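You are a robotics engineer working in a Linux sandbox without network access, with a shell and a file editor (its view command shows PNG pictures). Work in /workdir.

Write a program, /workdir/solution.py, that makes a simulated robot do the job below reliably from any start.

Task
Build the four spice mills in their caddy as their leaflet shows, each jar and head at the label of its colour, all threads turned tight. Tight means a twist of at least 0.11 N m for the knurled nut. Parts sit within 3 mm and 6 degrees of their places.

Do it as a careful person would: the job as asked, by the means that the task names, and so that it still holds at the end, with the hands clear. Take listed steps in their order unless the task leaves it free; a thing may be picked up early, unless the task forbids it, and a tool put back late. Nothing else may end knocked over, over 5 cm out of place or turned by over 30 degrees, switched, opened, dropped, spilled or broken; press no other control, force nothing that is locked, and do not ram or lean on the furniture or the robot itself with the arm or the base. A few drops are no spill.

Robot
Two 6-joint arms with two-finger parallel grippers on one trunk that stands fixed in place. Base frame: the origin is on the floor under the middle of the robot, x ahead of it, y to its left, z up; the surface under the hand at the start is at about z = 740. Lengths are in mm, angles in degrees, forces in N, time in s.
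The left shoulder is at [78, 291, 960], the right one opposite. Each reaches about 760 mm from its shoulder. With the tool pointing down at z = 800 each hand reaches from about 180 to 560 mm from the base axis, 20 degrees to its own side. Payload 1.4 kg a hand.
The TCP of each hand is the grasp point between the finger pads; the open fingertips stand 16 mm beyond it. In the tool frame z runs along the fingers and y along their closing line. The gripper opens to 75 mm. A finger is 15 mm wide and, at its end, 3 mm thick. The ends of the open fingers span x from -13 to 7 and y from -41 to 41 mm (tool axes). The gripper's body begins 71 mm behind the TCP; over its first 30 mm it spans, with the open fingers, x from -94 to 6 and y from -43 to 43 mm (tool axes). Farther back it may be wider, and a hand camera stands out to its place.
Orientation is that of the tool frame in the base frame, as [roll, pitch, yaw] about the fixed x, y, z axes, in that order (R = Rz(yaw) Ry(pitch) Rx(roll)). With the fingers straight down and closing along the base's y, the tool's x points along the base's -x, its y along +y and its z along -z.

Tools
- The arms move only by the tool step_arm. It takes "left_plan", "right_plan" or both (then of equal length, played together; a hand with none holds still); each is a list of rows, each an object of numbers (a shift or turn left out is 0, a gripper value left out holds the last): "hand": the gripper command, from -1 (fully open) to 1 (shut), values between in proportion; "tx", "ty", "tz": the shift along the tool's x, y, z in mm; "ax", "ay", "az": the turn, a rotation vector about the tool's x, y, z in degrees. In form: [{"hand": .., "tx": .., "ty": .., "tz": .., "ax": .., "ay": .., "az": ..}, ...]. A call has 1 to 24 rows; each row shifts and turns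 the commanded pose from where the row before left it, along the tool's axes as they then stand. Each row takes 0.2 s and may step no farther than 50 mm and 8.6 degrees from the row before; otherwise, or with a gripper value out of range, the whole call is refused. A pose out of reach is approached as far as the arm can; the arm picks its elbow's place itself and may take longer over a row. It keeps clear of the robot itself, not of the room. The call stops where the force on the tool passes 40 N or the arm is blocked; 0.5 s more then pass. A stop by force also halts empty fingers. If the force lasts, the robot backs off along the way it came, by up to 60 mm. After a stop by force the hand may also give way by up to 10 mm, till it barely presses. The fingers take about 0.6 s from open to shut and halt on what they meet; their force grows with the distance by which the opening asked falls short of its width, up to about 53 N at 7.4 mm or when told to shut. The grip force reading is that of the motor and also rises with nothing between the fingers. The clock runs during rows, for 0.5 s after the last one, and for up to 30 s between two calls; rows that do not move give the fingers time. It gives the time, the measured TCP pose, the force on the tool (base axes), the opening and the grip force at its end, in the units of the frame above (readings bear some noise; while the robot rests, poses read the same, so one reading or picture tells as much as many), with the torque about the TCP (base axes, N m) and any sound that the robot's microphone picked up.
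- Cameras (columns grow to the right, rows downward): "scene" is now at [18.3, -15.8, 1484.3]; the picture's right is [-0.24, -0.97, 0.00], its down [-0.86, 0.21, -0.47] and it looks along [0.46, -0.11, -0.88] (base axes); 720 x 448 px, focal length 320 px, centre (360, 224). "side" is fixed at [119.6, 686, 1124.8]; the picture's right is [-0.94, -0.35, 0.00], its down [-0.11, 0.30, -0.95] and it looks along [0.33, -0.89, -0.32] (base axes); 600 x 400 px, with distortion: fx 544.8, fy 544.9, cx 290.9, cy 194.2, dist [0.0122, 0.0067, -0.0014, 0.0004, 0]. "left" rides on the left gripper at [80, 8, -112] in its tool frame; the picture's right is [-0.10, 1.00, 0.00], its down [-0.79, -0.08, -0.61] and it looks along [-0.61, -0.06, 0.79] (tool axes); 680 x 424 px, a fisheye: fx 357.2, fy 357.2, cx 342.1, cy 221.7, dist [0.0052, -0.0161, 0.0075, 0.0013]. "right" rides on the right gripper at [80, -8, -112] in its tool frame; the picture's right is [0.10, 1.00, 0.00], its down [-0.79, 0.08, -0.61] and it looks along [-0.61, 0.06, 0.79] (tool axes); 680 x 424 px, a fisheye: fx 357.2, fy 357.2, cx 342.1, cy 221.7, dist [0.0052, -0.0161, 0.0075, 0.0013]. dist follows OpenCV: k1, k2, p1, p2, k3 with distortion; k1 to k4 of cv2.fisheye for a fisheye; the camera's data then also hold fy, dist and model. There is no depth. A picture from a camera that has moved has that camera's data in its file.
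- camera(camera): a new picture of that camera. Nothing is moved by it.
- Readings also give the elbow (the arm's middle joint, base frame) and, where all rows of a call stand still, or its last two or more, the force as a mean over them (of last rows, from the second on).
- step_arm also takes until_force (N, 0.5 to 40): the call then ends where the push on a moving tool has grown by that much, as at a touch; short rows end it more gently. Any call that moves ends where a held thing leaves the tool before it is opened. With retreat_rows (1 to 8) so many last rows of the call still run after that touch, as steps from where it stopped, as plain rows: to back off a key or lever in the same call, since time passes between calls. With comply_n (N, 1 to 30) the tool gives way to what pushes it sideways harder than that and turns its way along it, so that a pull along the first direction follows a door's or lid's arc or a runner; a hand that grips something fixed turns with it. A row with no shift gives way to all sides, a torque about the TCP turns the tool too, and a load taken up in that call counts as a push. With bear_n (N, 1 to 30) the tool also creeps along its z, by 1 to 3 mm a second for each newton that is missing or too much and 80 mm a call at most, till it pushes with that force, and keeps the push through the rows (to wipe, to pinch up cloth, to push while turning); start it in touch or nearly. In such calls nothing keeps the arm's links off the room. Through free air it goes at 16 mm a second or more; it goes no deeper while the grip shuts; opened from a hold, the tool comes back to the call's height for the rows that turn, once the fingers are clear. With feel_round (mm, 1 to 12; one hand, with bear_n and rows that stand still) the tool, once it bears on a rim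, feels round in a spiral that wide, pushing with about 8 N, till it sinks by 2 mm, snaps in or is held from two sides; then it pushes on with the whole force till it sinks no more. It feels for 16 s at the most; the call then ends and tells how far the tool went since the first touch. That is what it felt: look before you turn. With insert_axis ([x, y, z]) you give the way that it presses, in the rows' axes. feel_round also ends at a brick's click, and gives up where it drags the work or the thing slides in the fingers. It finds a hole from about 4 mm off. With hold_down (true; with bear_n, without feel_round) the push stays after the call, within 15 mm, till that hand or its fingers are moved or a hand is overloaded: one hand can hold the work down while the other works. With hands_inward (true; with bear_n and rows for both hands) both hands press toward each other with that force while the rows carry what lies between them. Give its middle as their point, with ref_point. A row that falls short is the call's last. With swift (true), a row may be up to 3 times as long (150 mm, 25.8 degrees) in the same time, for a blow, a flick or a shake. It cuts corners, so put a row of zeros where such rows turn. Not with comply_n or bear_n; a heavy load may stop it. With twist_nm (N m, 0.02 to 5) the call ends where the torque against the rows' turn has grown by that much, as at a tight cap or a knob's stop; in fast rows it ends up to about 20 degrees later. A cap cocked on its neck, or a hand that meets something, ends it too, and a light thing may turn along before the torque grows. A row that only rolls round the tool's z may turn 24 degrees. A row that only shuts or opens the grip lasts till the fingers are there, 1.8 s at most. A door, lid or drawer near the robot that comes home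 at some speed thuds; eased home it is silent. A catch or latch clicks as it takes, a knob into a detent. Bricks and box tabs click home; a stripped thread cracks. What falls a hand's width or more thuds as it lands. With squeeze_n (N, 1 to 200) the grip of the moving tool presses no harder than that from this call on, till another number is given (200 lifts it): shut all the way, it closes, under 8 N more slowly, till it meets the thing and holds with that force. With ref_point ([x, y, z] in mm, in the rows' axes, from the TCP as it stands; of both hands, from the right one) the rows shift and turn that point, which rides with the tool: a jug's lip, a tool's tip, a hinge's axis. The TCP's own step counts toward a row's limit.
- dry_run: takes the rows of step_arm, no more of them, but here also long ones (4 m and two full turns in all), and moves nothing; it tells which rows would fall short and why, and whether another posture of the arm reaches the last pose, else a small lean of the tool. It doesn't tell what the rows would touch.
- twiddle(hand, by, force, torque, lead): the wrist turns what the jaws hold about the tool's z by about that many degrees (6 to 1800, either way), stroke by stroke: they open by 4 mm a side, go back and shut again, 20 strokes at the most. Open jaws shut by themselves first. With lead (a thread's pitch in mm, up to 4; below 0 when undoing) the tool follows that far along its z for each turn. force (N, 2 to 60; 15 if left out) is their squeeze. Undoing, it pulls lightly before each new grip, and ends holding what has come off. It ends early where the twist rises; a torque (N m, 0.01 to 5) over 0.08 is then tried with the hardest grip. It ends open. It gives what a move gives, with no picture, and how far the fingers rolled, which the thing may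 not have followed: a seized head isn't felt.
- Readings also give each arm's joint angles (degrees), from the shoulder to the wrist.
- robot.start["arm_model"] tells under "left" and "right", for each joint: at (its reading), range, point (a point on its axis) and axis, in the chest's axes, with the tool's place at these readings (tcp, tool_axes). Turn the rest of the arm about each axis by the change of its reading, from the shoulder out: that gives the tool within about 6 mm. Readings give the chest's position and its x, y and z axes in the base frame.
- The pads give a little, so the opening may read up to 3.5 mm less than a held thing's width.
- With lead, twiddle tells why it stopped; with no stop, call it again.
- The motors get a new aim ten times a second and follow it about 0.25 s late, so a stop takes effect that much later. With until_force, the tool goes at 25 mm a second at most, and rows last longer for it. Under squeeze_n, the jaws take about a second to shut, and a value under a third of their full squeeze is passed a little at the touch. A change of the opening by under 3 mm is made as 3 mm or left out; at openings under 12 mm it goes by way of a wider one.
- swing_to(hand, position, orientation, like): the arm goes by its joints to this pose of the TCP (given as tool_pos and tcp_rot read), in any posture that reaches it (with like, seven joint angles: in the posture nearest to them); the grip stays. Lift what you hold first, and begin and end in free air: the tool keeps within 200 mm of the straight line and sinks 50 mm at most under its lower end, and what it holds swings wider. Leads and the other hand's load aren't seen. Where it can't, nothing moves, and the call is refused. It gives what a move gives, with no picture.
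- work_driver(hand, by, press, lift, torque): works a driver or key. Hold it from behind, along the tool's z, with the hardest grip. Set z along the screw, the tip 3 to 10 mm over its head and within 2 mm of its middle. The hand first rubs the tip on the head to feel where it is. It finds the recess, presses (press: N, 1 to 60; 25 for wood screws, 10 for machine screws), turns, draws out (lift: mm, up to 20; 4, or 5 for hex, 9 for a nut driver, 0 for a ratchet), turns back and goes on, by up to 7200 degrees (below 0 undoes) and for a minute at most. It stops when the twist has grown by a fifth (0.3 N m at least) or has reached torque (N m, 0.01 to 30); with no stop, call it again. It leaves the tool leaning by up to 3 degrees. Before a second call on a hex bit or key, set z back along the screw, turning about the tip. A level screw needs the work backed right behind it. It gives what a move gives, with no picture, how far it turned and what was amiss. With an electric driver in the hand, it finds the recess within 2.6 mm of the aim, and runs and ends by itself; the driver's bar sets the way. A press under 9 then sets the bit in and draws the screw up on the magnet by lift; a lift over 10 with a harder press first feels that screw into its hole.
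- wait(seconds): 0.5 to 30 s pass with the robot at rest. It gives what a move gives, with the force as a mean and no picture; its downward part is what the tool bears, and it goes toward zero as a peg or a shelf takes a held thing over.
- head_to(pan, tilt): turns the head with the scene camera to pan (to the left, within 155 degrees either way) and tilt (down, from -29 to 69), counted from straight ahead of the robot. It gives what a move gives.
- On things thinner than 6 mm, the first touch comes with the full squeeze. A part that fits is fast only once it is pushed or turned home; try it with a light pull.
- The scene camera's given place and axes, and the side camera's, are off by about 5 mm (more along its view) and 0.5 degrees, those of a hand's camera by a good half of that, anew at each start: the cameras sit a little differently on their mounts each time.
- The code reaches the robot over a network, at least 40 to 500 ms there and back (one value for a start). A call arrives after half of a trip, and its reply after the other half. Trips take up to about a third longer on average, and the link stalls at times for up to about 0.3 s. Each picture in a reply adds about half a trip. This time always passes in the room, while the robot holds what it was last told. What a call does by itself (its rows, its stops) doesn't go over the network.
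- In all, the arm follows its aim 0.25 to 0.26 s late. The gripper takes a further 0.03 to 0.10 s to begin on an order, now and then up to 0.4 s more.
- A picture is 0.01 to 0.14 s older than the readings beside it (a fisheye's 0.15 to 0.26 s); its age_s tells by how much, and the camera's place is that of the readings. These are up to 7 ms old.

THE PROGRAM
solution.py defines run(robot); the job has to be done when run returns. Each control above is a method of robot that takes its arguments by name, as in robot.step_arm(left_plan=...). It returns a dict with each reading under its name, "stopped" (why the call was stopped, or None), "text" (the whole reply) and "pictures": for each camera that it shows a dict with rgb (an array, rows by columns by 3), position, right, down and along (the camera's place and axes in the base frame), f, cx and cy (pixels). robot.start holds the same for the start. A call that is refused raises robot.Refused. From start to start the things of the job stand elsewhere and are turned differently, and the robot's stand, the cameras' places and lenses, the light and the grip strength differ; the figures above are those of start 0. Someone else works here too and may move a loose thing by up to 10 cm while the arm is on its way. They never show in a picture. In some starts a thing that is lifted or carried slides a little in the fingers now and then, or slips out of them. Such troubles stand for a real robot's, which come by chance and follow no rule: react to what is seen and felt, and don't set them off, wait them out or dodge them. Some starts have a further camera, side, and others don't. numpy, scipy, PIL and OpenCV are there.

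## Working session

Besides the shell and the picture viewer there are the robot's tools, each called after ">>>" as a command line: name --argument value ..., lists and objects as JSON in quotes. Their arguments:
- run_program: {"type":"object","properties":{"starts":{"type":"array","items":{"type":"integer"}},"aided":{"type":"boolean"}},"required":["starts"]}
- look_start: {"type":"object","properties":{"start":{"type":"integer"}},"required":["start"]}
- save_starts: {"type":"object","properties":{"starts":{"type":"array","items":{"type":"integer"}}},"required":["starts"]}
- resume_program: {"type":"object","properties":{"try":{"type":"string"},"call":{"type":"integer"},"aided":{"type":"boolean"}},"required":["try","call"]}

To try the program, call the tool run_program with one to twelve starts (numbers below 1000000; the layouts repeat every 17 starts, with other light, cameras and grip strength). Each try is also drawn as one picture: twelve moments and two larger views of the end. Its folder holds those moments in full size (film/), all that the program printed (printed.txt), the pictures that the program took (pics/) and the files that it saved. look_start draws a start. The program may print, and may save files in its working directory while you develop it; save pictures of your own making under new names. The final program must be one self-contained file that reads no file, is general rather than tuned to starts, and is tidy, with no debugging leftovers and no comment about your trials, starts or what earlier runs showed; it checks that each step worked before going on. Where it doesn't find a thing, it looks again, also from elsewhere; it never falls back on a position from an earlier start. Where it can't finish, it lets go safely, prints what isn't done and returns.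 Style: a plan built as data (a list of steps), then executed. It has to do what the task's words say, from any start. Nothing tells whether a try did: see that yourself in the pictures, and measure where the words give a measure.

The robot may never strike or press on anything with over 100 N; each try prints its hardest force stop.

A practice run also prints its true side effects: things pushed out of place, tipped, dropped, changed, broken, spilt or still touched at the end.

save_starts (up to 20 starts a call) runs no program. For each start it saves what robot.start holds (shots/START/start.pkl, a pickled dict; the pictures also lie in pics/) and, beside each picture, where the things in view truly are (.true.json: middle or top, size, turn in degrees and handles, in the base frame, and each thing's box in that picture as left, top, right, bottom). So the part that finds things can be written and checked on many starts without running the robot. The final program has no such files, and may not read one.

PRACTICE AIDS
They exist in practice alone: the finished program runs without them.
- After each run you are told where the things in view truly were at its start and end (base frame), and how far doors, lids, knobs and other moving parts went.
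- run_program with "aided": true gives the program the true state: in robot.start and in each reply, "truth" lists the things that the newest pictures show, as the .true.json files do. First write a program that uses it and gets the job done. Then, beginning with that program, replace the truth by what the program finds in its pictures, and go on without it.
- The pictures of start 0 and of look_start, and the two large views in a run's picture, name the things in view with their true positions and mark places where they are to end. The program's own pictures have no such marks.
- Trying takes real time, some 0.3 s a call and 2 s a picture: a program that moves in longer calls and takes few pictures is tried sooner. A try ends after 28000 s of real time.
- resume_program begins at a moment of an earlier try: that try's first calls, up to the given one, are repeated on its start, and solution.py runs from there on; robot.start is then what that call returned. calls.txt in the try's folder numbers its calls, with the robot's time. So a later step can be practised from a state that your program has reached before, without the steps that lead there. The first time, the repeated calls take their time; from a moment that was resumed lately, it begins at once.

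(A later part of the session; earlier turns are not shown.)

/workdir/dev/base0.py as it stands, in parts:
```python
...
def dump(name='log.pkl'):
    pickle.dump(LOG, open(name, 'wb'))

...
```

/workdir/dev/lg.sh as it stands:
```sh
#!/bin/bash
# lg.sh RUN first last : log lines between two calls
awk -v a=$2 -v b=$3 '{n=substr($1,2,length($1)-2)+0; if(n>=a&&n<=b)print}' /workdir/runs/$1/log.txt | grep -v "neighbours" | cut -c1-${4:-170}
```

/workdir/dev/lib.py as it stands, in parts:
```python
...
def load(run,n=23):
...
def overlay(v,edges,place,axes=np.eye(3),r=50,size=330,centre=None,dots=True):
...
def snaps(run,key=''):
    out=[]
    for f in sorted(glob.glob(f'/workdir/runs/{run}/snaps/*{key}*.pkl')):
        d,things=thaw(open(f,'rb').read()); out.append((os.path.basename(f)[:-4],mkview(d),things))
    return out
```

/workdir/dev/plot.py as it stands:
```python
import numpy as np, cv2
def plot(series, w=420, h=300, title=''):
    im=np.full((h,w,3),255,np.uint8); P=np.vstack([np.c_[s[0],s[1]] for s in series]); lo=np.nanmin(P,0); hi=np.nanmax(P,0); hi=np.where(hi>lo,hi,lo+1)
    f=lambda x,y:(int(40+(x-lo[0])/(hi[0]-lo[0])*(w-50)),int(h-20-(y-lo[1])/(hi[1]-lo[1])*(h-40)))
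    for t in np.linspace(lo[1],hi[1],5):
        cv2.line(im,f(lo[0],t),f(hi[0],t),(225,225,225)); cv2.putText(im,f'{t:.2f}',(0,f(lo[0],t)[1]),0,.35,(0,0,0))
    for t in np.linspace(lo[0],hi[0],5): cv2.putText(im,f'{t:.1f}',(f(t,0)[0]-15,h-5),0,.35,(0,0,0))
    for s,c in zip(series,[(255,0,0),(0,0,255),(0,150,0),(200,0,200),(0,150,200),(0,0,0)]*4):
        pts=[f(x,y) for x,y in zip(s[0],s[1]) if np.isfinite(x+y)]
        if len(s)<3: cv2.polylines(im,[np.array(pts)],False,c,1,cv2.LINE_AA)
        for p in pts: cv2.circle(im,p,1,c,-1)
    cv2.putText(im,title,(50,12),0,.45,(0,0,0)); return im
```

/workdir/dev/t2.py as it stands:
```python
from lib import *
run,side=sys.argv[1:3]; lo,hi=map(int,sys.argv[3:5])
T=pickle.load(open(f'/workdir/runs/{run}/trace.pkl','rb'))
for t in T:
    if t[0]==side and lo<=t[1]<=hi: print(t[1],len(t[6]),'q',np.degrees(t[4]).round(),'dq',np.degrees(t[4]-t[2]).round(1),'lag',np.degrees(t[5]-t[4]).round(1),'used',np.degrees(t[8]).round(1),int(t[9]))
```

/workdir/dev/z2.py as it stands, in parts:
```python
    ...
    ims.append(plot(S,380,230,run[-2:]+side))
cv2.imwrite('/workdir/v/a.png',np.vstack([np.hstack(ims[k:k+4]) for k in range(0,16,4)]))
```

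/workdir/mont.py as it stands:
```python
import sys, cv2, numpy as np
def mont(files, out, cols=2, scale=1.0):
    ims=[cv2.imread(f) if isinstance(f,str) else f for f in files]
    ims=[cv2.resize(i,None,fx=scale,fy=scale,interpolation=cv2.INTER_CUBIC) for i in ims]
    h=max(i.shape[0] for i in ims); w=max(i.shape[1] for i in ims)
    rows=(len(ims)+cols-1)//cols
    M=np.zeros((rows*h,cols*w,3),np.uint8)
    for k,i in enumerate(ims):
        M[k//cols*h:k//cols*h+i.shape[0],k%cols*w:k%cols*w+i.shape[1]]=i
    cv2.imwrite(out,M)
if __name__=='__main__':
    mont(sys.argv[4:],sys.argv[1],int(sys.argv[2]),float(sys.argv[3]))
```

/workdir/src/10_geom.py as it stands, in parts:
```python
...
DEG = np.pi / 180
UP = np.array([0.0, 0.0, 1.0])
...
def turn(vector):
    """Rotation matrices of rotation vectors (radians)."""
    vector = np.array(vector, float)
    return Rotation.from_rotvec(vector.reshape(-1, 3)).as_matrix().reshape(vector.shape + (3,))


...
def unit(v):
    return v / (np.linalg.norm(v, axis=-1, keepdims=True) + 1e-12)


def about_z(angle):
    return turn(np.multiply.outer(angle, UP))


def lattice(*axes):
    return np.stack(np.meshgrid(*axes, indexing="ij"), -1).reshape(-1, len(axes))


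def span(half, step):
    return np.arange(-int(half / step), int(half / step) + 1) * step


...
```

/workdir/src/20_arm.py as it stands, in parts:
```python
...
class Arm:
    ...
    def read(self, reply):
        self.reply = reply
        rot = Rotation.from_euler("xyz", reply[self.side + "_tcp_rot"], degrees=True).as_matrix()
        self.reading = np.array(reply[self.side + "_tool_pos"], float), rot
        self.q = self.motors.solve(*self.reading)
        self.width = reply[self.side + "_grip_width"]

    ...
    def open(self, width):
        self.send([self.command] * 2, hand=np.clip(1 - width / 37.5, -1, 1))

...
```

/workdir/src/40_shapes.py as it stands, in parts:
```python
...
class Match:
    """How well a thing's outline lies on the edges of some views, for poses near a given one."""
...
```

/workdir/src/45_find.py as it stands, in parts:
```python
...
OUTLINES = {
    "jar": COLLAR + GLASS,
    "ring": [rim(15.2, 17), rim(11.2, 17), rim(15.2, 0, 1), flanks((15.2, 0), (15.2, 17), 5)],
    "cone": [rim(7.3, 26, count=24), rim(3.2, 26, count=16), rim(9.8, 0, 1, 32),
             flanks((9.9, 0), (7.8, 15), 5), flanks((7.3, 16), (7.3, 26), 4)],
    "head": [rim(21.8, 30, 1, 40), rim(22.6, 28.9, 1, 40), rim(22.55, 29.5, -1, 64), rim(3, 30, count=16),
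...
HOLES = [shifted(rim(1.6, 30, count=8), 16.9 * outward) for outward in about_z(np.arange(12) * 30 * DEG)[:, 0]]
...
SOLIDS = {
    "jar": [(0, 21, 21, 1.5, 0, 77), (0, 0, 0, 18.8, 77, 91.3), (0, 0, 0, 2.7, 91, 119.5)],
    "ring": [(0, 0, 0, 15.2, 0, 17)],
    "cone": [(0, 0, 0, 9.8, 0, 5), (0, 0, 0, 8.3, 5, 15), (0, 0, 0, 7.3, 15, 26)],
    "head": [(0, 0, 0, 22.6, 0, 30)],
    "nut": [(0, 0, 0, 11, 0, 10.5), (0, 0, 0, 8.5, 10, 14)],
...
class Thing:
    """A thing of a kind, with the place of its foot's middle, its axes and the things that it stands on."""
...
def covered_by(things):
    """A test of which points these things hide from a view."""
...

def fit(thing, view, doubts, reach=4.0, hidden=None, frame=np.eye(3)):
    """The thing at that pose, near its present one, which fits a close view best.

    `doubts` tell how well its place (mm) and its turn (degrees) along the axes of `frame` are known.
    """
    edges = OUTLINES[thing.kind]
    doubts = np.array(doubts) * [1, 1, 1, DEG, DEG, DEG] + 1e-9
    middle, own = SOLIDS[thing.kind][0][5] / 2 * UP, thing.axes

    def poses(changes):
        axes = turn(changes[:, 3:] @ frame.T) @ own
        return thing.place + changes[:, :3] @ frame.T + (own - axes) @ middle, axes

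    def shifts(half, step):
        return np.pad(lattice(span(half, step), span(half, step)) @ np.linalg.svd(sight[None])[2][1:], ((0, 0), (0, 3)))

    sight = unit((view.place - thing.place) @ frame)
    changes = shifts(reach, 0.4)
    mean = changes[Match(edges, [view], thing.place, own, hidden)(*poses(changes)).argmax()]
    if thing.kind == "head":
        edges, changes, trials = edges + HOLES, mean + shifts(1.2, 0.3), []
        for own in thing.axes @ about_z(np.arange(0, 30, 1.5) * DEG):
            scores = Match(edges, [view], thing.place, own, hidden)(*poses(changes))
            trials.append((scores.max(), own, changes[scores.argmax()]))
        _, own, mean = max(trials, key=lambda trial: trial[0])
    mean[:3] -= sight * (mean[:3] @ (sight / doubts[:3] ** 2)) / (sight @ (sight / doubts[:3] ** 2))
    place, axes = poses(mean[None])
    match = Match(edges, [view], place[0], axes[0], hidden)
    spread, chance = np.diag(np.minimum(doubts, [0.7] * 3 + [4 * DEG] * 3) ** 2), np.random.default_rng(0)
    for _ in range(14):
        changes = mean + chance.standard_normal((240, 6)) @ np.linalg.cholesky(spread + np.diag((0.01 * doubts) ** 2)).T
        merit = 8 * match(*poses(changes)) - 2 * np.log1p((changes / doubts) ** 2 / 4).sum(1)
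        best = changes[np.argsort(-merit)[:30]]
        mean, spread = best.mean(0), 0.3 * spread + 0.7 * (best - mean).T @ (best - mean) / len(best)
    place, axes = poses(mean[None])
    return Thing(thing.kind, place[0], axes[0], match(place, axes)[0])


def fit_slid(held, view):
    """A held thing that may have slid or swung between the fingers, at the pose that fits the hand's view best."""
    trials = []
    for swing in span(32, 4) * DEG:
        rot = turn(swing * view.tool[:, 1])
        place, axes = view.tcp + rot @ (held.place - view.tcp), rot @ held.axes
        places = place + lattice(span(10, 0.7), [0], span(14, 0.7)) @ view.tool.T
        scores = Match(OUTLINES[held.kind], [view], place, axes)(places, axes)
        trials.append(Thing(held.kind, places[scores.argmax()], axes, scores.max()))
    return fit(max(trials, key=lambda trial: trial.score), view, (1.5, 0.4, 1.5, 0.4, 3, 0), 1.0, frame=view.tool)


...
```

View /workdir/v/b.png

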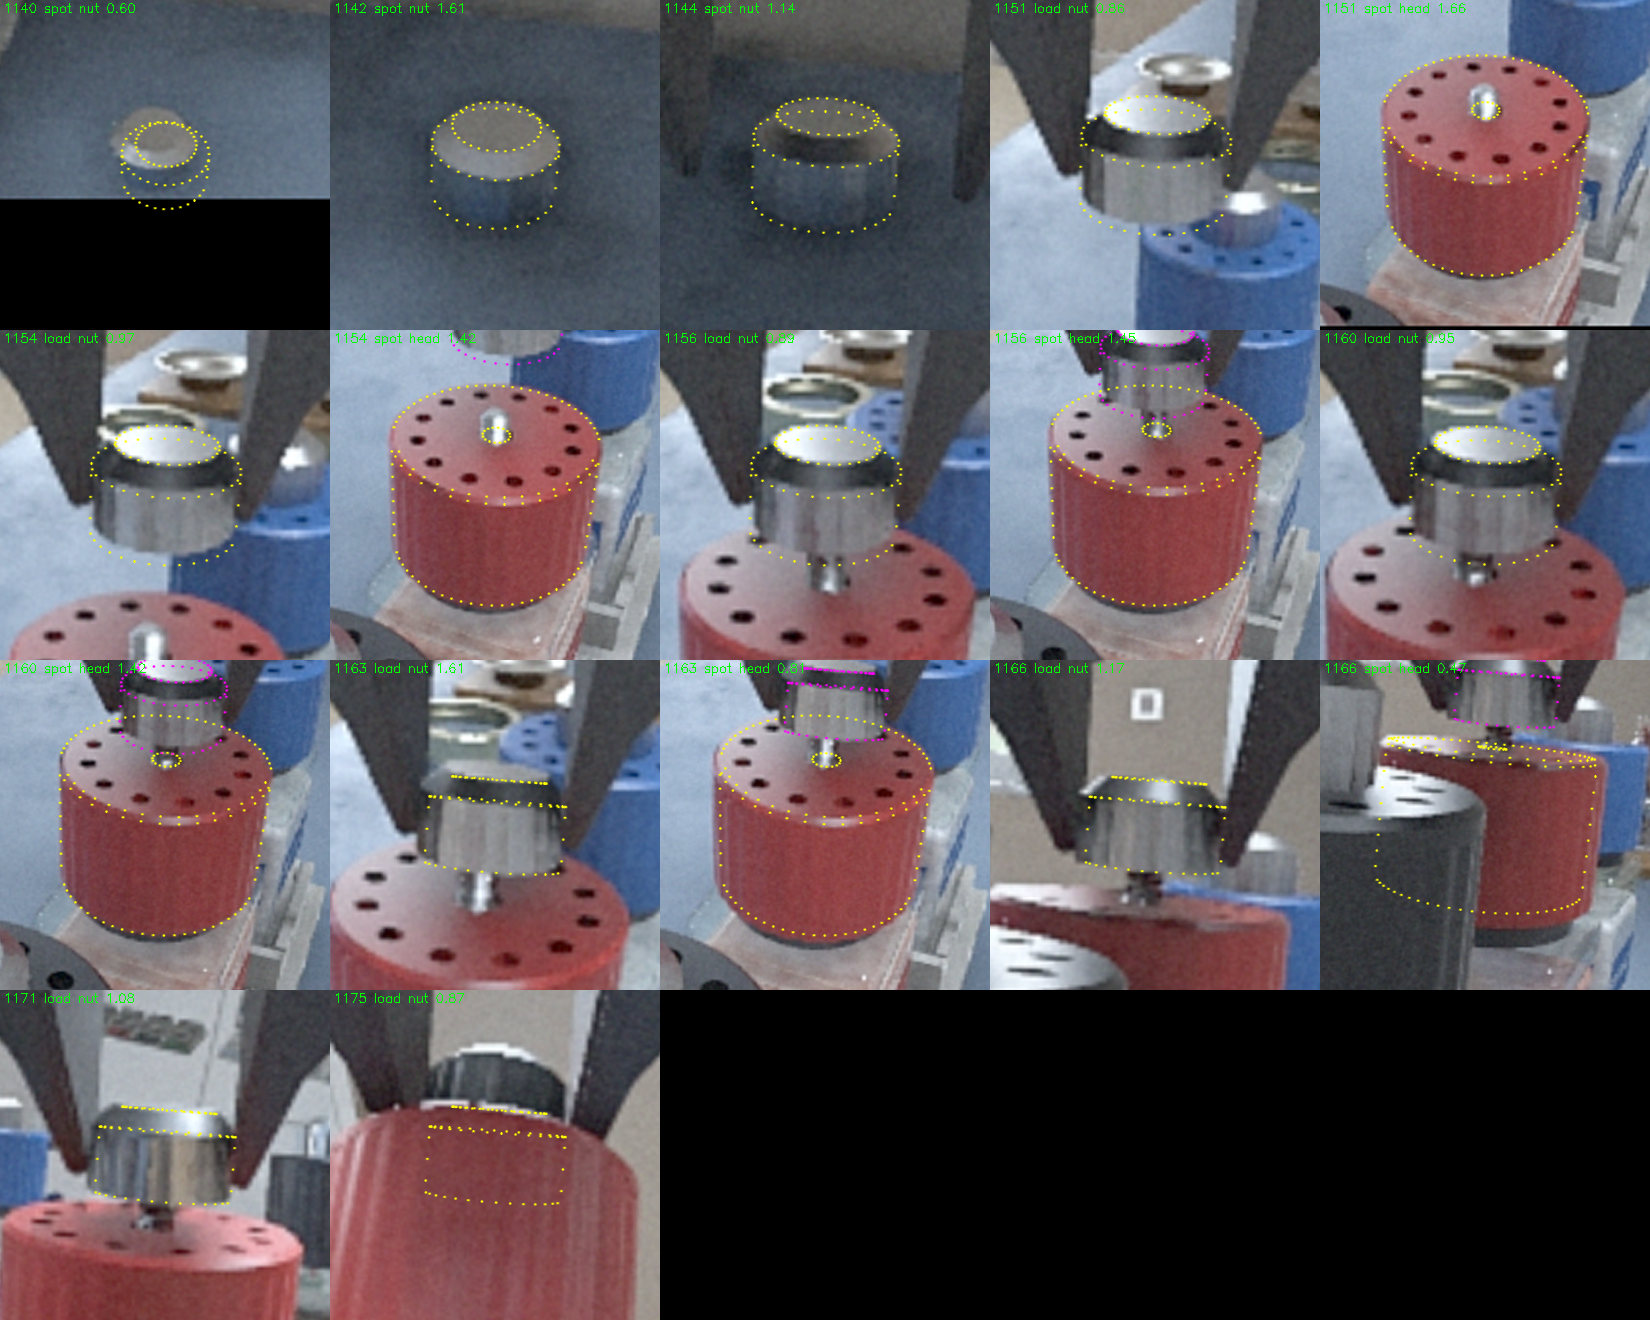

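```bash
cd /workdir && dev/lg.sh 022_start20 250 275 330; echo; dev/lg.sh 022_start23 195 270 200; echo; dev/lg.sh 022_start21 606 650 200; cd dev; python3 t2.py 022_start20 left 250 262 | cut -c1-150;  python3 t2.py 022_start23 left 195 206 | cut -c1-150
```

```text
[251] spot black jar [0.28 0.05 0.  ] 0.1 1.08
[253] spot black jar [-0.91  0.   -0.  ] 0.1 1.1
[256] take miss [ 3.54 -1.21  1.1  -0.28 -0.55  1.37] F[ 5.6 -1.6 -0.3] Mz0.03 w67.6 g0.0 
[257] shut F[ 1.7 -1.2  0.4] Mz0.03 w45.0 g27.1 
[258] STOP time: 577.6
[259] TROUBLE the left arm was stopped: stopped in row 8 (left hand): the held thing left the tool; the commanded pose is now the measured one
[270] candidate jar [536.75 161.5  740.  ] 0.91 5
[270] CARRY black jar [536.75 161.5  740.  ] to black left lean 10 [(-92, 65.0, 0.7), (-60, 65.0, 0.1)] 180 [430.  40. 740.]
[270] TIGHT WAY -3.0 least 14.4 at 1 of 58
[272] spot black jar [ 0.94  0.59 -0.  ] 0.1 1.09
[274] spot black jar [-0.1  -0.58 -0.  ] 0.3 1.05

[196] spot black jar [0.83 0.87 0.  ] 0.7 1.22
[198] spot black jar [ 0.68  0.2  -0.  ] -0.6 1.38
[200] take miss [ 0.18 -0.42 -0.15 -0.14  0.29 -0.12] F[ 0.6 -1.1  0.9] Mz0.01 w67.9 g0.0 
[201] shut F[-0.4  0.4  3.1] Mz0.01 w44.8 g27.7 
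[202] STOP time: 456.0
[203] TROUBLE the left arm was stopped: stopped in row 9 (left hand): the held thing left the tool; the commanded pose is now the measured one
[214] candidate jar [516.75 256.   740.  ] 0.86 5
[214] CARRY black jar [516.75 256.   740.  ] to black left lean 35 [(-69, 65.0, 2.1), (0, 65.0, 2.1)] 180 
[214] TIGHT WAY -2.7 least 11.6 at 1 of 49
[216] spot black jar [-0.24  1.31 -0.  ] 0.4 1.02
[218] spot black jar [ 0.67 -0.92  0.  ] 0.5 1.02
[220] spot black jar [-1.    1.58  0.  ] 0.4 0.38
[220] TROUBLE the black jar is not where it was
[232] candidate jar [517.  255.5 740. ] 0.93 5
[232] CARRY black jar [517.  255.5 740. ] to black left lean 10 [(22, 65.0, 0.1), (-30, 65.0, 0.0)] 180 [320.  70. 740.]
[232] TIGHT WAY -2.4 least 11.8 at 1 of 78
[234] spot black jar [ 0.07  0.13 -0.  ] -0.4 0.96
[236] spot black jar [ 0.13  0.12 -0.  ] 0.9 0.96
[238] spot black jar [ 0.01 -0.4  -0.  ] -0.9 1.08
[241] take miss [-0.61 -0.04 -0.21 -0.08  0.34 -0.88] F[ 4.1 -1.1 -1.1] Mz0.0 w69.6 g0.1 
[242] shut F[ 3.7  0.4 -0.2] Mz0.03 w44.8 g25.0 
[244] lifted [12.48  0.   68.03] F[-1.3 -0.9 -3.6] Mz-0.01 w44.8 g25.3 
[246] load jar [ 0.14 -0.01 -0.46] [-0.05  0.63 -0.  ] 0.97 44.8
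[248] load jar [-0.01  0.02 -0.09] [-0.   -0.14  0.  ] 0.99 44.8
[250] load jar [-0.36 -0.02  0.06] [-0.01 -0.71  0.  ] 1.01 44.8
[251] lower 4.5 (0, 0) [-2.33  1.05  3.91] F[ 0.4  0.2 -0.5] Mz0.0 w44.8 g25.7 
[252] lower 3 (0, 0) [-2.67  1.39  0.57] F[0.2 0.3 4.3] Mz0.09 w44.8 g26.0 
[253] lower 2 (0, 0) [-2.24  1.53  0.67] F[0.1 1.1 4.1] Mz0.06 w44.8 g25.9 
[254] lower -1 (0, 0) [-2.14  1.51  0.38] F[-1.   1.1  5.9] Mz0.06 w44.8 g26.2 
[257] CARRY black jar [320.  70. 740.] to black right lean 5 [(60, 65.0, 0.0), (0, 65.0, 0.2)] 180 
[261] spot black jar [-0.34  0.57 -0.  ] -1.5 1.39
[263] spot black jar [ 0.24  1.12 -0.  ] -0.3 1.37
[265] spot black jar [-1.03  0.16 -0.  ] 0.1 1.51
[268] take miss [-2.16  3.04  5.93  0.51 -0.2   0.42] F[ 2.1  2.8 -0.4] Mz-0.02 w69.6 g0.0 
[268] TROUBLE the fingers do not get down to the black jar

[606] lower 3.5 (3, 0) [ 0.03  0.97 10.6 ] F[ 2.8  2.7 -0.7] Mz-0.01 w45.0 g14.1 
[607] lower 1.5 (3, 0) [0.72 1.44 9.47] F[1.3 1.9 0.5] Mz-0.02 w45.0 g14.3 
[609] load head [-0.07 -0.01  0.05] [ 0.01 -0.06  0.  ] 1.54 45.0
[609] spot blue jar [-0.87 -0.68 -0.  ] -0.1 1.22
[610] lower 13.5 (-3, 0) [ 2.76  1.08 20.17] F[-4.4 -3.7 -1.6] Mz0.03 w45.0 g14.1 
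[611] lower 12 (-3, 0) [ 0.59  0.15 18.94] F[-1.3 -0.9  0. ] Mz0.05 w45.0 g13.9 
[612] lower 3.5 (-3, 0) [2.29 1.09 8.19] F[-2.  -2.2 -0.2] Mz0.05 w45.0 g14.6 
[613] lower 1.5 (-3, 0) [2.03 2.56 3.39] F[3.8 4.4 0.2] Mz-0.02 w45.0 g13.7 
[614] seated [0.76 0.17 6.17] F[-3.1 -3.7 -0.9] Mz0.02 w45.0 g14.0 
[614] TROUBLE the blue head sticks on its way in
[618] load head [-0.02 -0.06  0.  ] [-0.58 -0.05 -1.41] 1.75 45.0
[619] STOP time: 1341.9
[620] TROUBLE the right arm was stopped: stopped in row 12 (right hand): the held thing left the tool; the commanded pose is now the measured one
[634] candidate head [275.    76.75 740.  ] 1.25 5
[634] CARRY blue head [275.    76.75 740.  ] to blue left lean 10 [(-45, 65.0, 0.0), (-30, 65.0, 0.0)] 180 
[636] spot blue head [ 0.39 -1.63 -0.  ] 18.0 1.66
[638] spot blue head [ 0.28 -0.33 -0.  ] 0.0 1.62
[640] spot blue head [ 0.21 -0.19  0.  ] 0.0 1.51
[642] take miss [ 1.01 -0.35  0.31  0.13  0.42  0.71] F[-0.1  0.3  2. ] Mz0.05 w61.0 g0.0 
[643] shut F[-0.1  1.4  5.4] Mz0.0 w45.0 g15.5 
[645] lifted [ 0.91  0.   27.38] F[ 0.8  0.5 -2.6] Mz0.01 w45.0 g15.9 
[647] load head [ 0.92  0.06 -0.07] [-0.51  0.19 -2.95] 1.31 44.8
[647] spot blue jar [ 0.33  0.43 -0.  ] 0.4 1.33
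[649] load head [ 0.34  0.01 -0.26] [0.03 0.21 0.  ] 1.36 44.8
[649] spot blue jar [-0.15 -0.26 -0.  ] 0.3 1.33
250 6 q [16. 58. 47. 64. 93. 14.] dq [ 0.6 -0.3  6.5 -4.6 -0.1 -0. ] lag [ 0.3  1.6 -0.3 -0.1 -0.9 -0.7] used [ 0.4  1.1  0.6 -1.3 -0.9 -0.7] 1
252 8 q [17. 59. 52. 57. 93. 15.] dq [ 0.   1.4  5.3 -7.1 -0.1  0.2] lag [ 0.3  2.   0.5 -0.8 -0.8  1. ] used [ 0.3  1.3  0.3 -1.  -0.9  0.9] 0
254 11 q [17. 60. 54. 55. 93. 14.] dq [ 0.   0.4  1.5 -1.3  0.  -0.6] lag [ 0.3  1.6  0.8 -1.  -0.8 -1.1] used [ 0.3  2.   0.3 -1.  -0.8 -0.9] 1
255 4 q [17. 60. 54. 56. 93. 14.] dq [ 0.  -0.1  0.4  0.2  0.  -0.2] lag [ 0.2  1.7  0.4  1.4 -0.9 -1.2] used [ 0.3  1.6  0.8  1.1 -0.8 -1. ] 1
256 4 q [17. 59. 54. 56. 93. 13.] dq [-0.  -0.3 -0.1  0.9 -0.  -0.6] lag [ 0.3 -2.5  0.5  0.6 -0.8 -1.1] used [ 0.2 -2.3  0.4  1.4 -0.9 -1.1] 1
261 15 q [22. 28. 90. 40. 88. -9.] dq [  6.2 -29.9  43.8 -24.8  -5.7 -23.3] lag [ 0.4  1.4 -0.2 -1.2 -1.  -0.9] used [ 0.3  1.3 -1.5 -0.9 -0.9 -1.1] 0
195 5 q [ 10.  31.  98.  19. 108.  32.] dq [ 0.5  2.7  0.4 -3.2 -0.9 -0.2] lag [ 0.4  1.5  1.2 -1.7 -0.9 -0.8] used [ 0.5  1.3  0.8 -1.5 -1.1 -0.8] 1
197 8 q [  9.  36. 101.  11. 109.  32.] dq [-0.5  4.7  3.7 -8.3  0.6 -0.1] lag [-0.5  1.5  1.  -1.4  1.2 -0.8] used [-0.4  1.4  1.  -1.6  1.3 -0.8] 0
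199 5 q [  9.  36. 101.  11. 109.  32.] dq [ 0.   0.3  0.  -0.2  0.1  0. ] lag [-0.5  1.5  1.  -1.6  1.1 -0.9] used [-0.5  1.4  1.  -1.6  1.2 -0.8] 1
200 4 q [  9.  36. 102.  11. 109.  32.] dq [-0.1  0.   0.3 -0.3 -0.  -0. ] lag [-0.4  1.6  0.7 -1.2  1.1 -0.8] used [-0.5  1.5  1.  -1.6  1.1 -0.9] 1
205 13 q [ 11.  20. 102.  36.  88.  -2.] dq [  2.3 -10.9   4.7  16.5 -20.4 -33.4] lag [ 0.4  1.3  0.8 -1.3 -1.2 -0.8] used [ 0.4  1.5  1.  -1.6 -1.  -
```

```bash
cd /workdir && cat > dev/sm.py <<'EOF'
# sm.py RUN start:call ... : last snap at or before each call
import sys,glob,cv2,numpy as np
I=[]
for a in sys.argv[2:]:
    s,c=a.split(':'); F=[f for f in sorted(glob.glob(f'/workdir/runs/{sys.argv[1]}_start{s}/snaps/*.png')) if int(f.split('/')[-1][:4])<=int(c)]
    im=cv2.imread(F[-1]); cv2.putText(im,s,(3,325),0,.5,(0,255,0)); I.append(im)
n=min(4,len(I))
while len(I)%n: I.append(I[0]*0)
cv2.imwrite('/workdir/v/a.png',np.vstack([np.hstack(I[k:k+n]) for k in range(0,len(I),n)]))
EOF
python3 dev/sm.py 022 19:338 19:388 22:278 25:278 26:275 21:350 23:220 23:559 26:396 20:416; for a in 19:338 19:388 22:278 25:278 26:275 21:350 23:559 26:396; do s=${a%:*}; c=${a#*:}; dev/lg.sh 022_start$s $((c-4)) $((c+22)) 120 | grep -E "CARRY|TROUBLE|candidate|examined" | sed "s/^/$s /"; done
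```

```text
19 [338] TROUBLE the red jar is not where it was
19 [348] CARRY cone [330. 140. 740.] to blue left lean 15 [(-30, 45.0, 0.0), (-30, 65.0, 0.0)] 180 
19 [388] TROUBLE the red jar is not where it was
19 [398] CARRY cone [320. 110. 740.] to green right lean 10 [(60, 45.0, 0.0), (0, 65.0, 0.0)] 180 
22 [276] CARRY ring [ 310. -110.  740.] to black right lean 10 [(38, 45.0, 0.0), (7, 65.0, 0.0)] 180 
22 [278] TROUBLE the ring is not where it was
22 [291] candidate ring [299.5  -34.25 740.  ] 1.66 4
22 [291] CARRY ring [299.5  -34.25 740.  ] to red right lean 5 [(7, 45.0, 0.2), (7, 65.0, 0.1)] 180 
25 [278] TROUBLE the ring is not where it was
25 [294] candidate ring [227. 269. 740.] 1.74 3
25 [294] CARRY ring [ 244.25 -148.75  740.  ] to red left lean 15 [(-68, 65.0, 0.0), (-45, 65.0, 0.0)] 180 
26 [273] CARRY ring [ 363.  -259.5  740. ] to green right lean 10 [(45, 45.0, 0.2), (-7, 65.0, 0.0)] 180 
26 [275] TROUBLE the ring is not where it was
26 [287] candidate ring [ 324.25 -240.25  740.  ] 1.47 4
26 [287] CARRY ring [ 324.25 -240.25  740.  ] to blue right lean 10 [(15, 45.0, 0.0), (15, 65.0, 0.0)] 180 
21 [346] CARRY cone [309.75  89.75 740.  ] to green right lean 10 [(45, 45.0, 0.0), (22, 65.0, 0.0)] 180 
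21 [350] TROUBLE the cone is not where it was
21 [362] candidate cone [230.5 127.  740. ] 1.15 5
21 [362] CARRY cone [230.5 127.  740. ] to green right lean 10 [(75, 85.0, 0.0), (15, 65.0, 0.0)] 180 
23 [556] CARRY cone [527.5 169.5 740. ] to red left lean 20 [(-15, 45.0, 0.2), (-38, 65.0, 0.2)] 180 
23 [559] TROUBLE the cone is not where it was
23 [570] candidate cone [514.75 121.25 740.  ] 1.07 5
23 [570] CARRY cone [514.75 121.25 740.  ] to red left lean 20 [(-68, 45.0, 0.5), (-45, 65.0, 0.2)] 180 
26 [396] TROUBLE the cone is not where it was
26 [402] examined cone [True, True]
26 [403] CARRY cone [ 385.5 -151.   740. ] to red right lean 15 [(30, 45.0, 0.1), (15, 65.0, 0.0)] 180 
```

View /workdir/v/a.png

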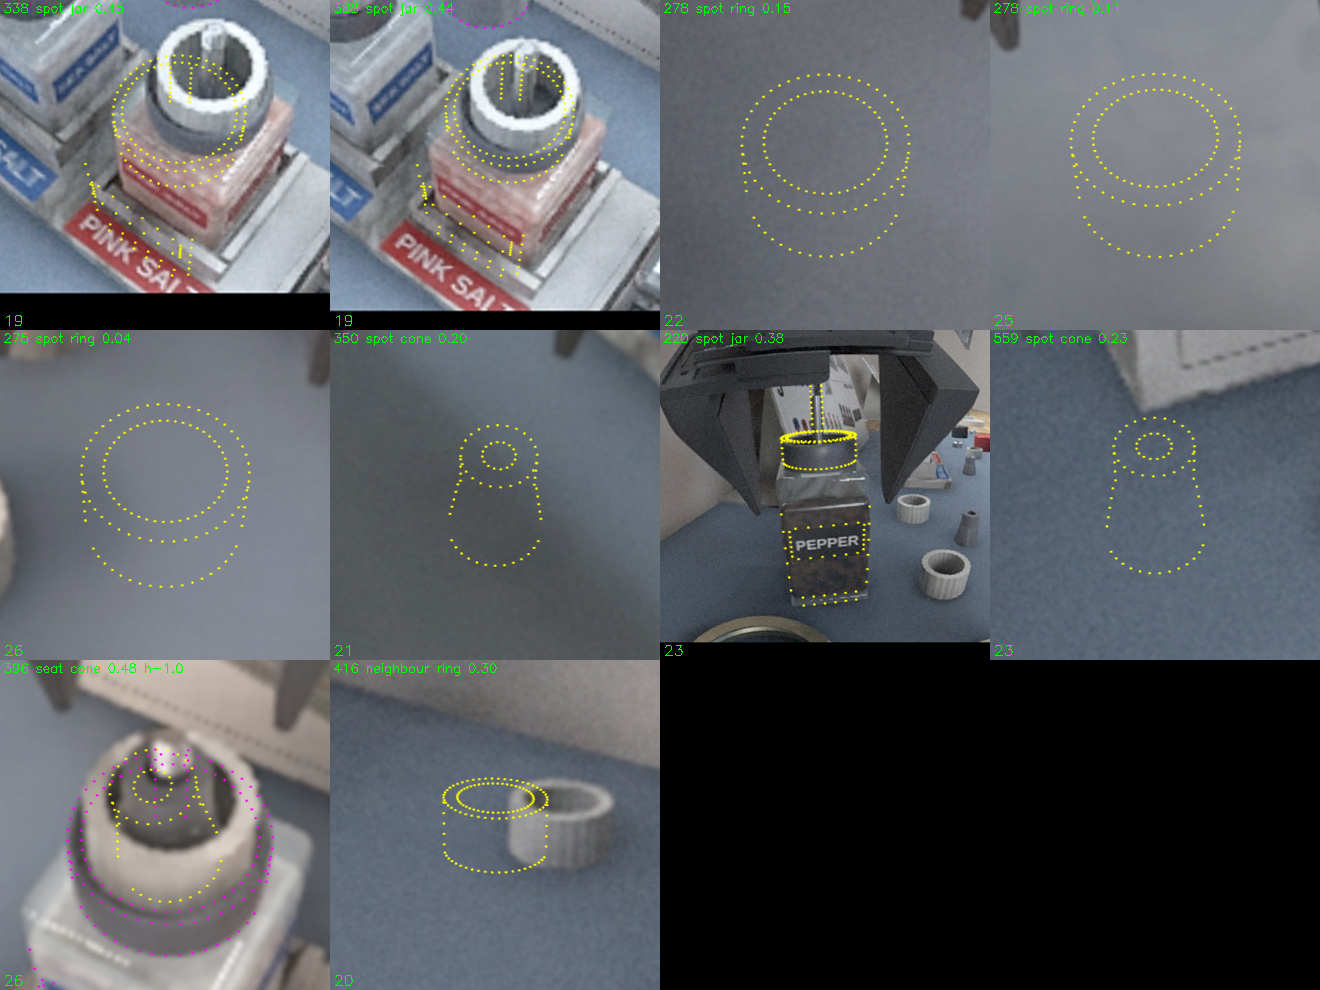

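```bash
cd /workdir && python3 - <<'EOF'
s=open('src/45_find.py').read()
a=s.index('def fit(thing'); b=s.index('def fit_slid')
new='''def fit(thing, view, doubts, reach=4.0, hidden=None, frame=np.eye(3)):
    """The thing at that pose, near its present one, which fits a close view best.

    `doubts` tell how well its place (mm) and its turn (degrees) along the axes of `frame` are known.
    """
    edges = OUTLINES[thing.kind]
    doubts = np.array(doubts) * [1, 1, 1, DEG, DEG, DEG] + 1e-9
    middle, own = SOLIDS[thing.kind][0][5] / 2 * UP, thing.axes
    sight = (view.place - thing.place - own @ middle) @ frame
    sight, pixel = unit(sight), np.linalg.norm(sight) / view.focal[0]
    firmness = sight / doubts[:3] ** 2

    def poses(changes):
        axes = turn(changes[:, 3:] @ frame.T) @ own
        return thing.place + changes[:, :3] @ frame.T + (own - axes) @ middle, axes

    def merit(match, changes):
        return 8 * match(*poses(changes)) - 2 * np.log1p((changes / doubts) ** 2 / 4).sum(1)

    def match_at(change):
        place, axes = poses(change[None])
        return Match(edges, [view], place[0], axes[0], hidden)

    def shifts(aside, along=0.0):
        steps = lattice(span(aside, 1.2 * pixel), span(aside, 1.2 * pixel), span(along, 5 * pixel))
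        across = steps[:, :2] @ np.linalg.svd(sight[None])[2][1:]
        return np.pad(across + np.outer(steps[:, 2] - across @ firmness / (sight @ firmness), sight), ((0, 0), (0, 3)))

    changes = shifts(reach, min(2.5 / np.sqrt(sight @ firmness), 8))
    mean = changes[merit(match_at(np.zeros(6)), changes).argmax()]
    if thing.kind == "head":
        edges, changes, trials = edges + HOLES, mean + shifts(1.2), []
        for own in thing.axes @ about_z(np.arange(0, 30, 1.5) * DEG):
            merits = merit(match_at(mean), changes)
            trials.append((merits.max(), own, changes[merits.argmax()]))
        _, own, mean = max(trials, key=lambda trial: trial[0])
    match, chance = match_at(mean), np.random.default_rng(0)
    spread = np.diag(np.minimum(doubts, [0.8] * 3 + [4 * DEG] * 3) ** 2)
    for _ in range(14):
        changes = mean + chance.standard_normal((240, 6)) @ np.linalg.cholesky(spread + np.diag((0.01 * doubts) ** 2)).T
        best = changes[np.argsort(-merit(match, changes))[:30]]
        mean, spread = best.mean(0), 0.3 * spread + 0.7 * (best - mean).T @ (best - mean) / len(best)
    place, axes = poses(mean[None])
    return Thing(thing.kind, place[0], axes[0], match(place, axes)[0])


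'''
open('src/45_find.py','w').write(s[:a]+new+s[b:])
EOF
cat > dev/z1.py <<'EOF'
from lib import *
from multiprocessing import Pool
def work(run):
    out=[]
    for name,v,things in snaps(run,'spot'):
        t=things[0]
        if t.score<0.3: continue
        hid=covered_by(list(things[1:]))
        t0=time.time()
        f=fit(t,v,(3,3,2,0,0,{'jar':2.0,'caddy':.4}.get(t.kind,0)),3,hid)
        out.append(dict(run=run,call=int(name[:4]),kind=t.kind,side=v.side,place=t.place,new=f.place,cam=v.place,tcp=v.tcp,s0=t.score,s1=f.score,joints=v.joints,lean=np.degrees(np.arccos(-v.tool[2,2])),dt=time.time()-t0,held=things[1].kind if len(things)>1 else ''))
    return out
if __name__=='__main__':
    runs=[r.split('/')[-1] for r in sorted(glob.glob('/workdir/runs/022_*'))]
    with Pool(2) as p: R=sum(p.map(work,runs),[])
    pickle.dump(R,open('/workdir/v/z1.pkl','wb')); print(len(R))
EOF
cat > dev/z3.py <<'EOF'
from lib import *
R=pickle.load(open('/workdir/v/z1.pkl','rb'))
for r in R:
    d=r['cam']-r['place']-SOLIDS[r['kind']][0][5]/2*UP; r['d']=np.linalg.norm(d); r['t']=(r['new']-r['place'])@unit(d); r['dz']=(r['new']-r['place'])[2]; r['up']=r['place'][2]>745
    r['reach']=np.hypot(r['tcp'][0]-60,abs(r['tcp'][1]-(300 if r['side']=='left' else -300)))
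for key in sorted({(r['kind'],r['up'],r['held']) for r in R}):
    m=[r for r in R if (r['kind'],r['up'],r['held'])==key and r['s1']>.7 and r['reach']<520]
    d=np.array([r['d'] for r in m]); near=d<np.median(d)
    g=lambda k,s:np.array([r[k] for r in m])[s]
    per=[np.median([r['dz'] for r in m if r['run'].endswith(str(s))] or [np.nan]) for s in range(19,27)]
    print(key,len(m),'near d %.0f t%% %.2f dz %.2f sd %.2f | far d %.0f t%% %.2f dz %.2f sd %.2f'%tuple(x for s in (near,~near) for x in (d[s].mean(),100*np.median(g('t',s)/d[s]),np.median(g('dz',s)),g('dz',s).std())),np.array(per).round(1),'dt %.2f'%g('dt',near).mean())
EOF
cd dev; python3 z1.py && python3 z3.py 2>/dev/null
```

```text
1095
('caddy', False, '') 25 near d 220 t% 0.88 dz 0.43 sd 0.39 | far d 248 t% 0.31 dz 0.47 sd 0.83 [0.4 0.1 0.3 0.9 1.5 0.5 0.5 0.3] dt 0.07
('caddy', False, 'jar') 100 near d 218 t% 0.78 dz 0.57 sd 0.70 | far d 255 t% 0.39 dz 0.42 sd 0.38 [0.9 0.1 0.5 0.3 0.6 0.4 0.8 0.5] dt 0.07
('cone', False, '') 56 near d 167 t% 0.40 dz 0.50 sd 0.48 | far d 203 t% 0.25 dz 0.42 sd 0.35 [ 0.6  nan  0.4  0.2  0.2 -0.5  0.7  0.6] dt 0.05
('head', False, '') 49 near d 154 t% -0.06 dz -0.07 sd 0.62 | far d 189 t% -0.05 dz -0.07 sd 0.50 [ 0.   nan -0.1 -0.3 -0.9  nan  0.9  nan] dt 0.12
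('head', True, '') 156 near d 169 t% 0.13 dz 0.19 sd 0.35 | far d 184 t% 0.10 dz 0.16 sd 0.56 [ 0.5  nan -0.5  0.4 -0.7  nan  0.1  nan] dt 0.11
('head', True, 'nut') 99 near d 170 t% 0.63 dz 0.91 sd 0.87 | far d 187 t% 0.01 dz 0.00 sd 0.50 [0.7 nan 0.3 0.1 0.6 nan 0.3 nan] dt 0.10
('jar', False, '') 117 near d 171 t% 0.07 dz 0.09 sd 0.62 | far d 208 t% 0.02 dz 0.04 sd 0.54 [ 0.3 -0.  -0.3  0.   0.1  0.3  0.  -0.2] dt 0.08
('jar', True, '') 50 near d 219 t% -0.08 dz -0.14 sd 0.41 | far d 232 t% -0.04 dz -0.09 sd 0.30 [-0.1 -0.2 -0.2 -0.1  0.2  nan -0.1 -0.1] dt 0.08
('jar', True, 'cone') 69 near d 241 t% -0.09 dz -0.18 sd 0.31 | far d 258 t% -0.06 dz -0.13 sd 0.21 [-0.1  nan -0.1  0.  -0.2  nan -0.2 -0.2] dt 0.08
('jar', True, 'head') 65 near d 210 t% -0.19 dz -0.41 sd 0.52 | far d 247 t% -0.10 dz -0.26 sd 0.35 [-0.2  nan -0.3 -0.2 -0.3  nan -0.3  nan] dt 0.06
('jar', True, 'ring') 76 near d 211 t% -0.06 dz -0.10 sd 0.41 | far d 246 t% 0.01 dz 0.01 sd 0.35 [ 0.  -0.5 -0.1  0.1  0.   nan -0.  -0.2] dt 0.07
('nut', False, '') 38 near d 157 t% 0.20 dz 0.25 sd 0.70 | far d 197 t% 0.18 dz 0.33 sd 0.41 [ 0.4  nan -0.3  0.3 -0.4  nan  0.5  nan] dt 0.05
('ring', False, '') 59 near d 156 t% 0.99 dz 1.09 sd 0.44 | far d 191 t% 0.80 dz 1.24 sd 0.42 [1.2 1.  1.1 0.6 1.2 nan 1.6 1.2] dt 0.06
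```

```bash
cd /workdir && sed -i 's/"ring": \[rim(15.2, 17), rim(11.2, 17), rim(15.2, 0, 1), flanks((15.2, 0), (15.2, 17), 5)\],/"ring": [rim(15.35, 17.1), rim(11.2, 17.1), rim(15.3, 0, 1), flanks((15.3, 0), (15.35, 17), 5)],/' src/45_find.py && cat > dev/z4.py <<'EOF'
from lib import *
I=[]
for run,lo,hi,key in (('022_start20',357,480,'spot_ring'),('022_start19',1126,1145,'spot_nut'),('022_start21',803,809,'spot_nut')):
    for name,v,things in snaps(run,key):
        if lo<=int(name[:4])<=hi:
            t=things[0]; f=fit(t,v,(4,4,2,0,0,0),10)
            print(name[:4],v.side,t.place,f.place,round(t.score,2),round(f.score,2),'lean',round(np.degrees(np.arccos(-v.tool[2,2]))))
for run,lo,hi in (('022_start19',1150,1161),('022_start21',815,839),('022_start25',756,770),('022_start19',878,886)):
    for name,v,things in snaps(run,'load_nut'):
        if lo<=int(name[:4])<=hi:
            t=things[0]; f=fit(t,v,(2.5,.4,2,.4,2,0),3,frame=v.tool)
            print(name[:4],(t.place-v.tcp)@v.tool,(f.place-v.tcp)@v.tool,round(np.degrees(np.arccos(-f.axes[:,2]@v.tool[:,2])),1),round(t.score,2),round(f.score,2))
            I.append(overlay(v,OUTLINES['nut'],f.place,f.axes,r=45))
cv2.imwrite('/workdir/v/a.png',np.vstack([np.hstack(I[k:k+5]) for k in range(0,len(I)//5*5,5)][:3]))
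EOF
cd dev; python3 z4.py
```

```text
0359 right [ 619.12 -417.14  740.  ] [ 620.63 -417.65  738.14] 1.67 1.73 lean 26
0361 right [ 616.72 -413.43  740.  ] [ 620.11 -414.6   737.57] 1.36 1.64 lean 25
0368 right [ 618.98 -419.28  740.  ] [ 620.45 -418.98  738.42] 1.68 1.71 lean 26
0370 right [ 617.97 -416.2   740.  ] [ 620.25 -415.64  738.32] 1.31 1.4 lean 25
0393 left [676.94 131.67 740.  ] [679.38 131.66 738.37] 1.48 1.55 lean 40
0395 left [672.94 132.49 740.  ] [678.58 132.67 737.86] 0.99 1.39 lean 40
0403 left [685.89 130.84 740.  ] [689.91 132.98 738.  ] 0.77 1.66 lean 40
0405 left [686.7  135.14 740.  ] [688.8  133.89 739.06] 1.32 1.37 lean 41
0416 right [614.54  34.55 740.  ] [615.25  34.86 739.28] 1.89 1.89 lean 45
0435 right [614.84  34.73 740.  ] [616.11  35.11 738.82] 1.78 1.78 lean 40
0437 right [613.63  33.14 740.  ] [615.88  33.95 738.32] 1.57 1.65 lean 40
0439 right [605.47  34.98 740.  ] [612.18  36.85 737.82] 1.15 1.39 lean 40
0450 left [695.67 126.69 740.  ] [698.88 126.65 738.34] 1.41 1.53 lean 45
0452 left [684.38 127.21 740.  ] [685.44 130.12 739.26] 0.71 0.85 lean 45
0460 left [676.21 124.99 740.  ] [676.46 125.03 739.7 ] 0.4 0.39 lean 45
0473 left [702.15 128.62 740.  ] [705.14 126.76 738.16] 1.49 1.61 lean 45
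0475 left [699.68 131.16 740.  ] [704.1  127.64 738.46] 0.92 1.22 lean 45
1128 right [ 609.1  -350.27  740.  ] [ 609.3  -349.94  739.7 ] 1.56 1.57 lean 40
1130 right [ 609.04 -349.8   740.  ] [ 609.91 -348.32  738.82] 1.39 1.47 lean 40
1132 right [ 608.22 -352.33  740.  ] [ 609.46 -349.55  738.96] 0.97 1.11 lean 40
1140 right [ 608.29 -347.08  740.  ] [ 612.34 -343.61  740.8 ] 0.6 1.67 lean 35
1142 right [ 610.46 -343.39  740.  ] [ 610.56 -343.35  739.93] 1.61 1.61 lean 34
1144 right [ 610.46 -343.17  740.  ] [ 613.25 -343.1   739.09] 1.14 1.24 lean 34
0804 right [ 542.5  -287.97  740.  ] [ 542.54 -287.62  739.64] 1.38 1.38 lean 35
0806 right [ 543.45 -287.66  740.  ] [ 543.49 -287.13  739.63] 1.31 1.32 lean 35
0808 right [ 543.08 -289.23  740.  ] [ 543.15 -285.83  737.98] 0.71 1.0 lean 35
1151 [ 5.63  0.11 18.25] [ 5.91  0.2  17.9 ] 33.8 0.86 0.88
1154 [ 5.64  0.28 18.29] [ 5.6   0.37 18.31] 33.5 0.97 1.01
1156 [ 5.75  0.34 18.23] [ 6.14  0.42 17.72] 34.2 0.89 0.9
1160 [ 5.77  0.32 18.13] [ 5.96  0.33 17.91] 35.4 0.95 0.94
0816 [ 3.78  0.03 17.51] [ 3.29  0.09 18.15] 35.8 0.88 0.92
0819 [ 3.67  0.19 17.61] [ 3.08  0.32 18.47] 36.1 0.99 1.0
0821 [ 3.68  0.27 17.73] [ 3.23  0.39 18.34] 36.1 0.93 0.95
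0826 [ 3.36  0.28 17.8 ] [ 2.53  0.28 18.9 ] 36.0 0.97 1.02
0829 [ 3.33  0.34 17.94] [ 2.62  0.44 19.04] 37.7 1.08 1.13
0832 [ 3.42  0.37 18.11] [ 2.73  0.45 19.11] 39.6 1.07 1.12
0835 [ 3.49  0.43 18.16] [ 3.09  0.44 18.96] 42.3 0.87 0.95
0838 [ 3.57  0.44 18.17] [ 3.11  0.44 19.2 ] 44.7 0.86 0.94
0757 [-0.88  0.22 18.15] [-0.83  0.27 18.03] 2.3 1.15 1.17
0760 [-0.87  0.45 18.16] [-0.9   0.51 18.19] 2.2 1.42 1.47
0762 [-0.99  0.58 17.98] [-0.8   0.6  17.57] 1.3 1.38 1.37
0766 [-0.92  0.47 17.98] [-0.87  0.42 17.65] 1.3 1.35 1.41
0769 [-1.03  0.41 18.  ] [-1.33  0.41 18.13] 2.2 1.54 1.56
0879 [-1.76  0.17 20.36] [-2.44  0.2  21.16] 13.5 1.16 1.2
0881 [-2.08  0.32 20.58] [-2.81  0.46 21.62] 13.3 1.59 1.6
0883 [-2.26  0.39 20.8 ] [-2.97  0.51 21.8 ] 13.0 1.33 1.39
```

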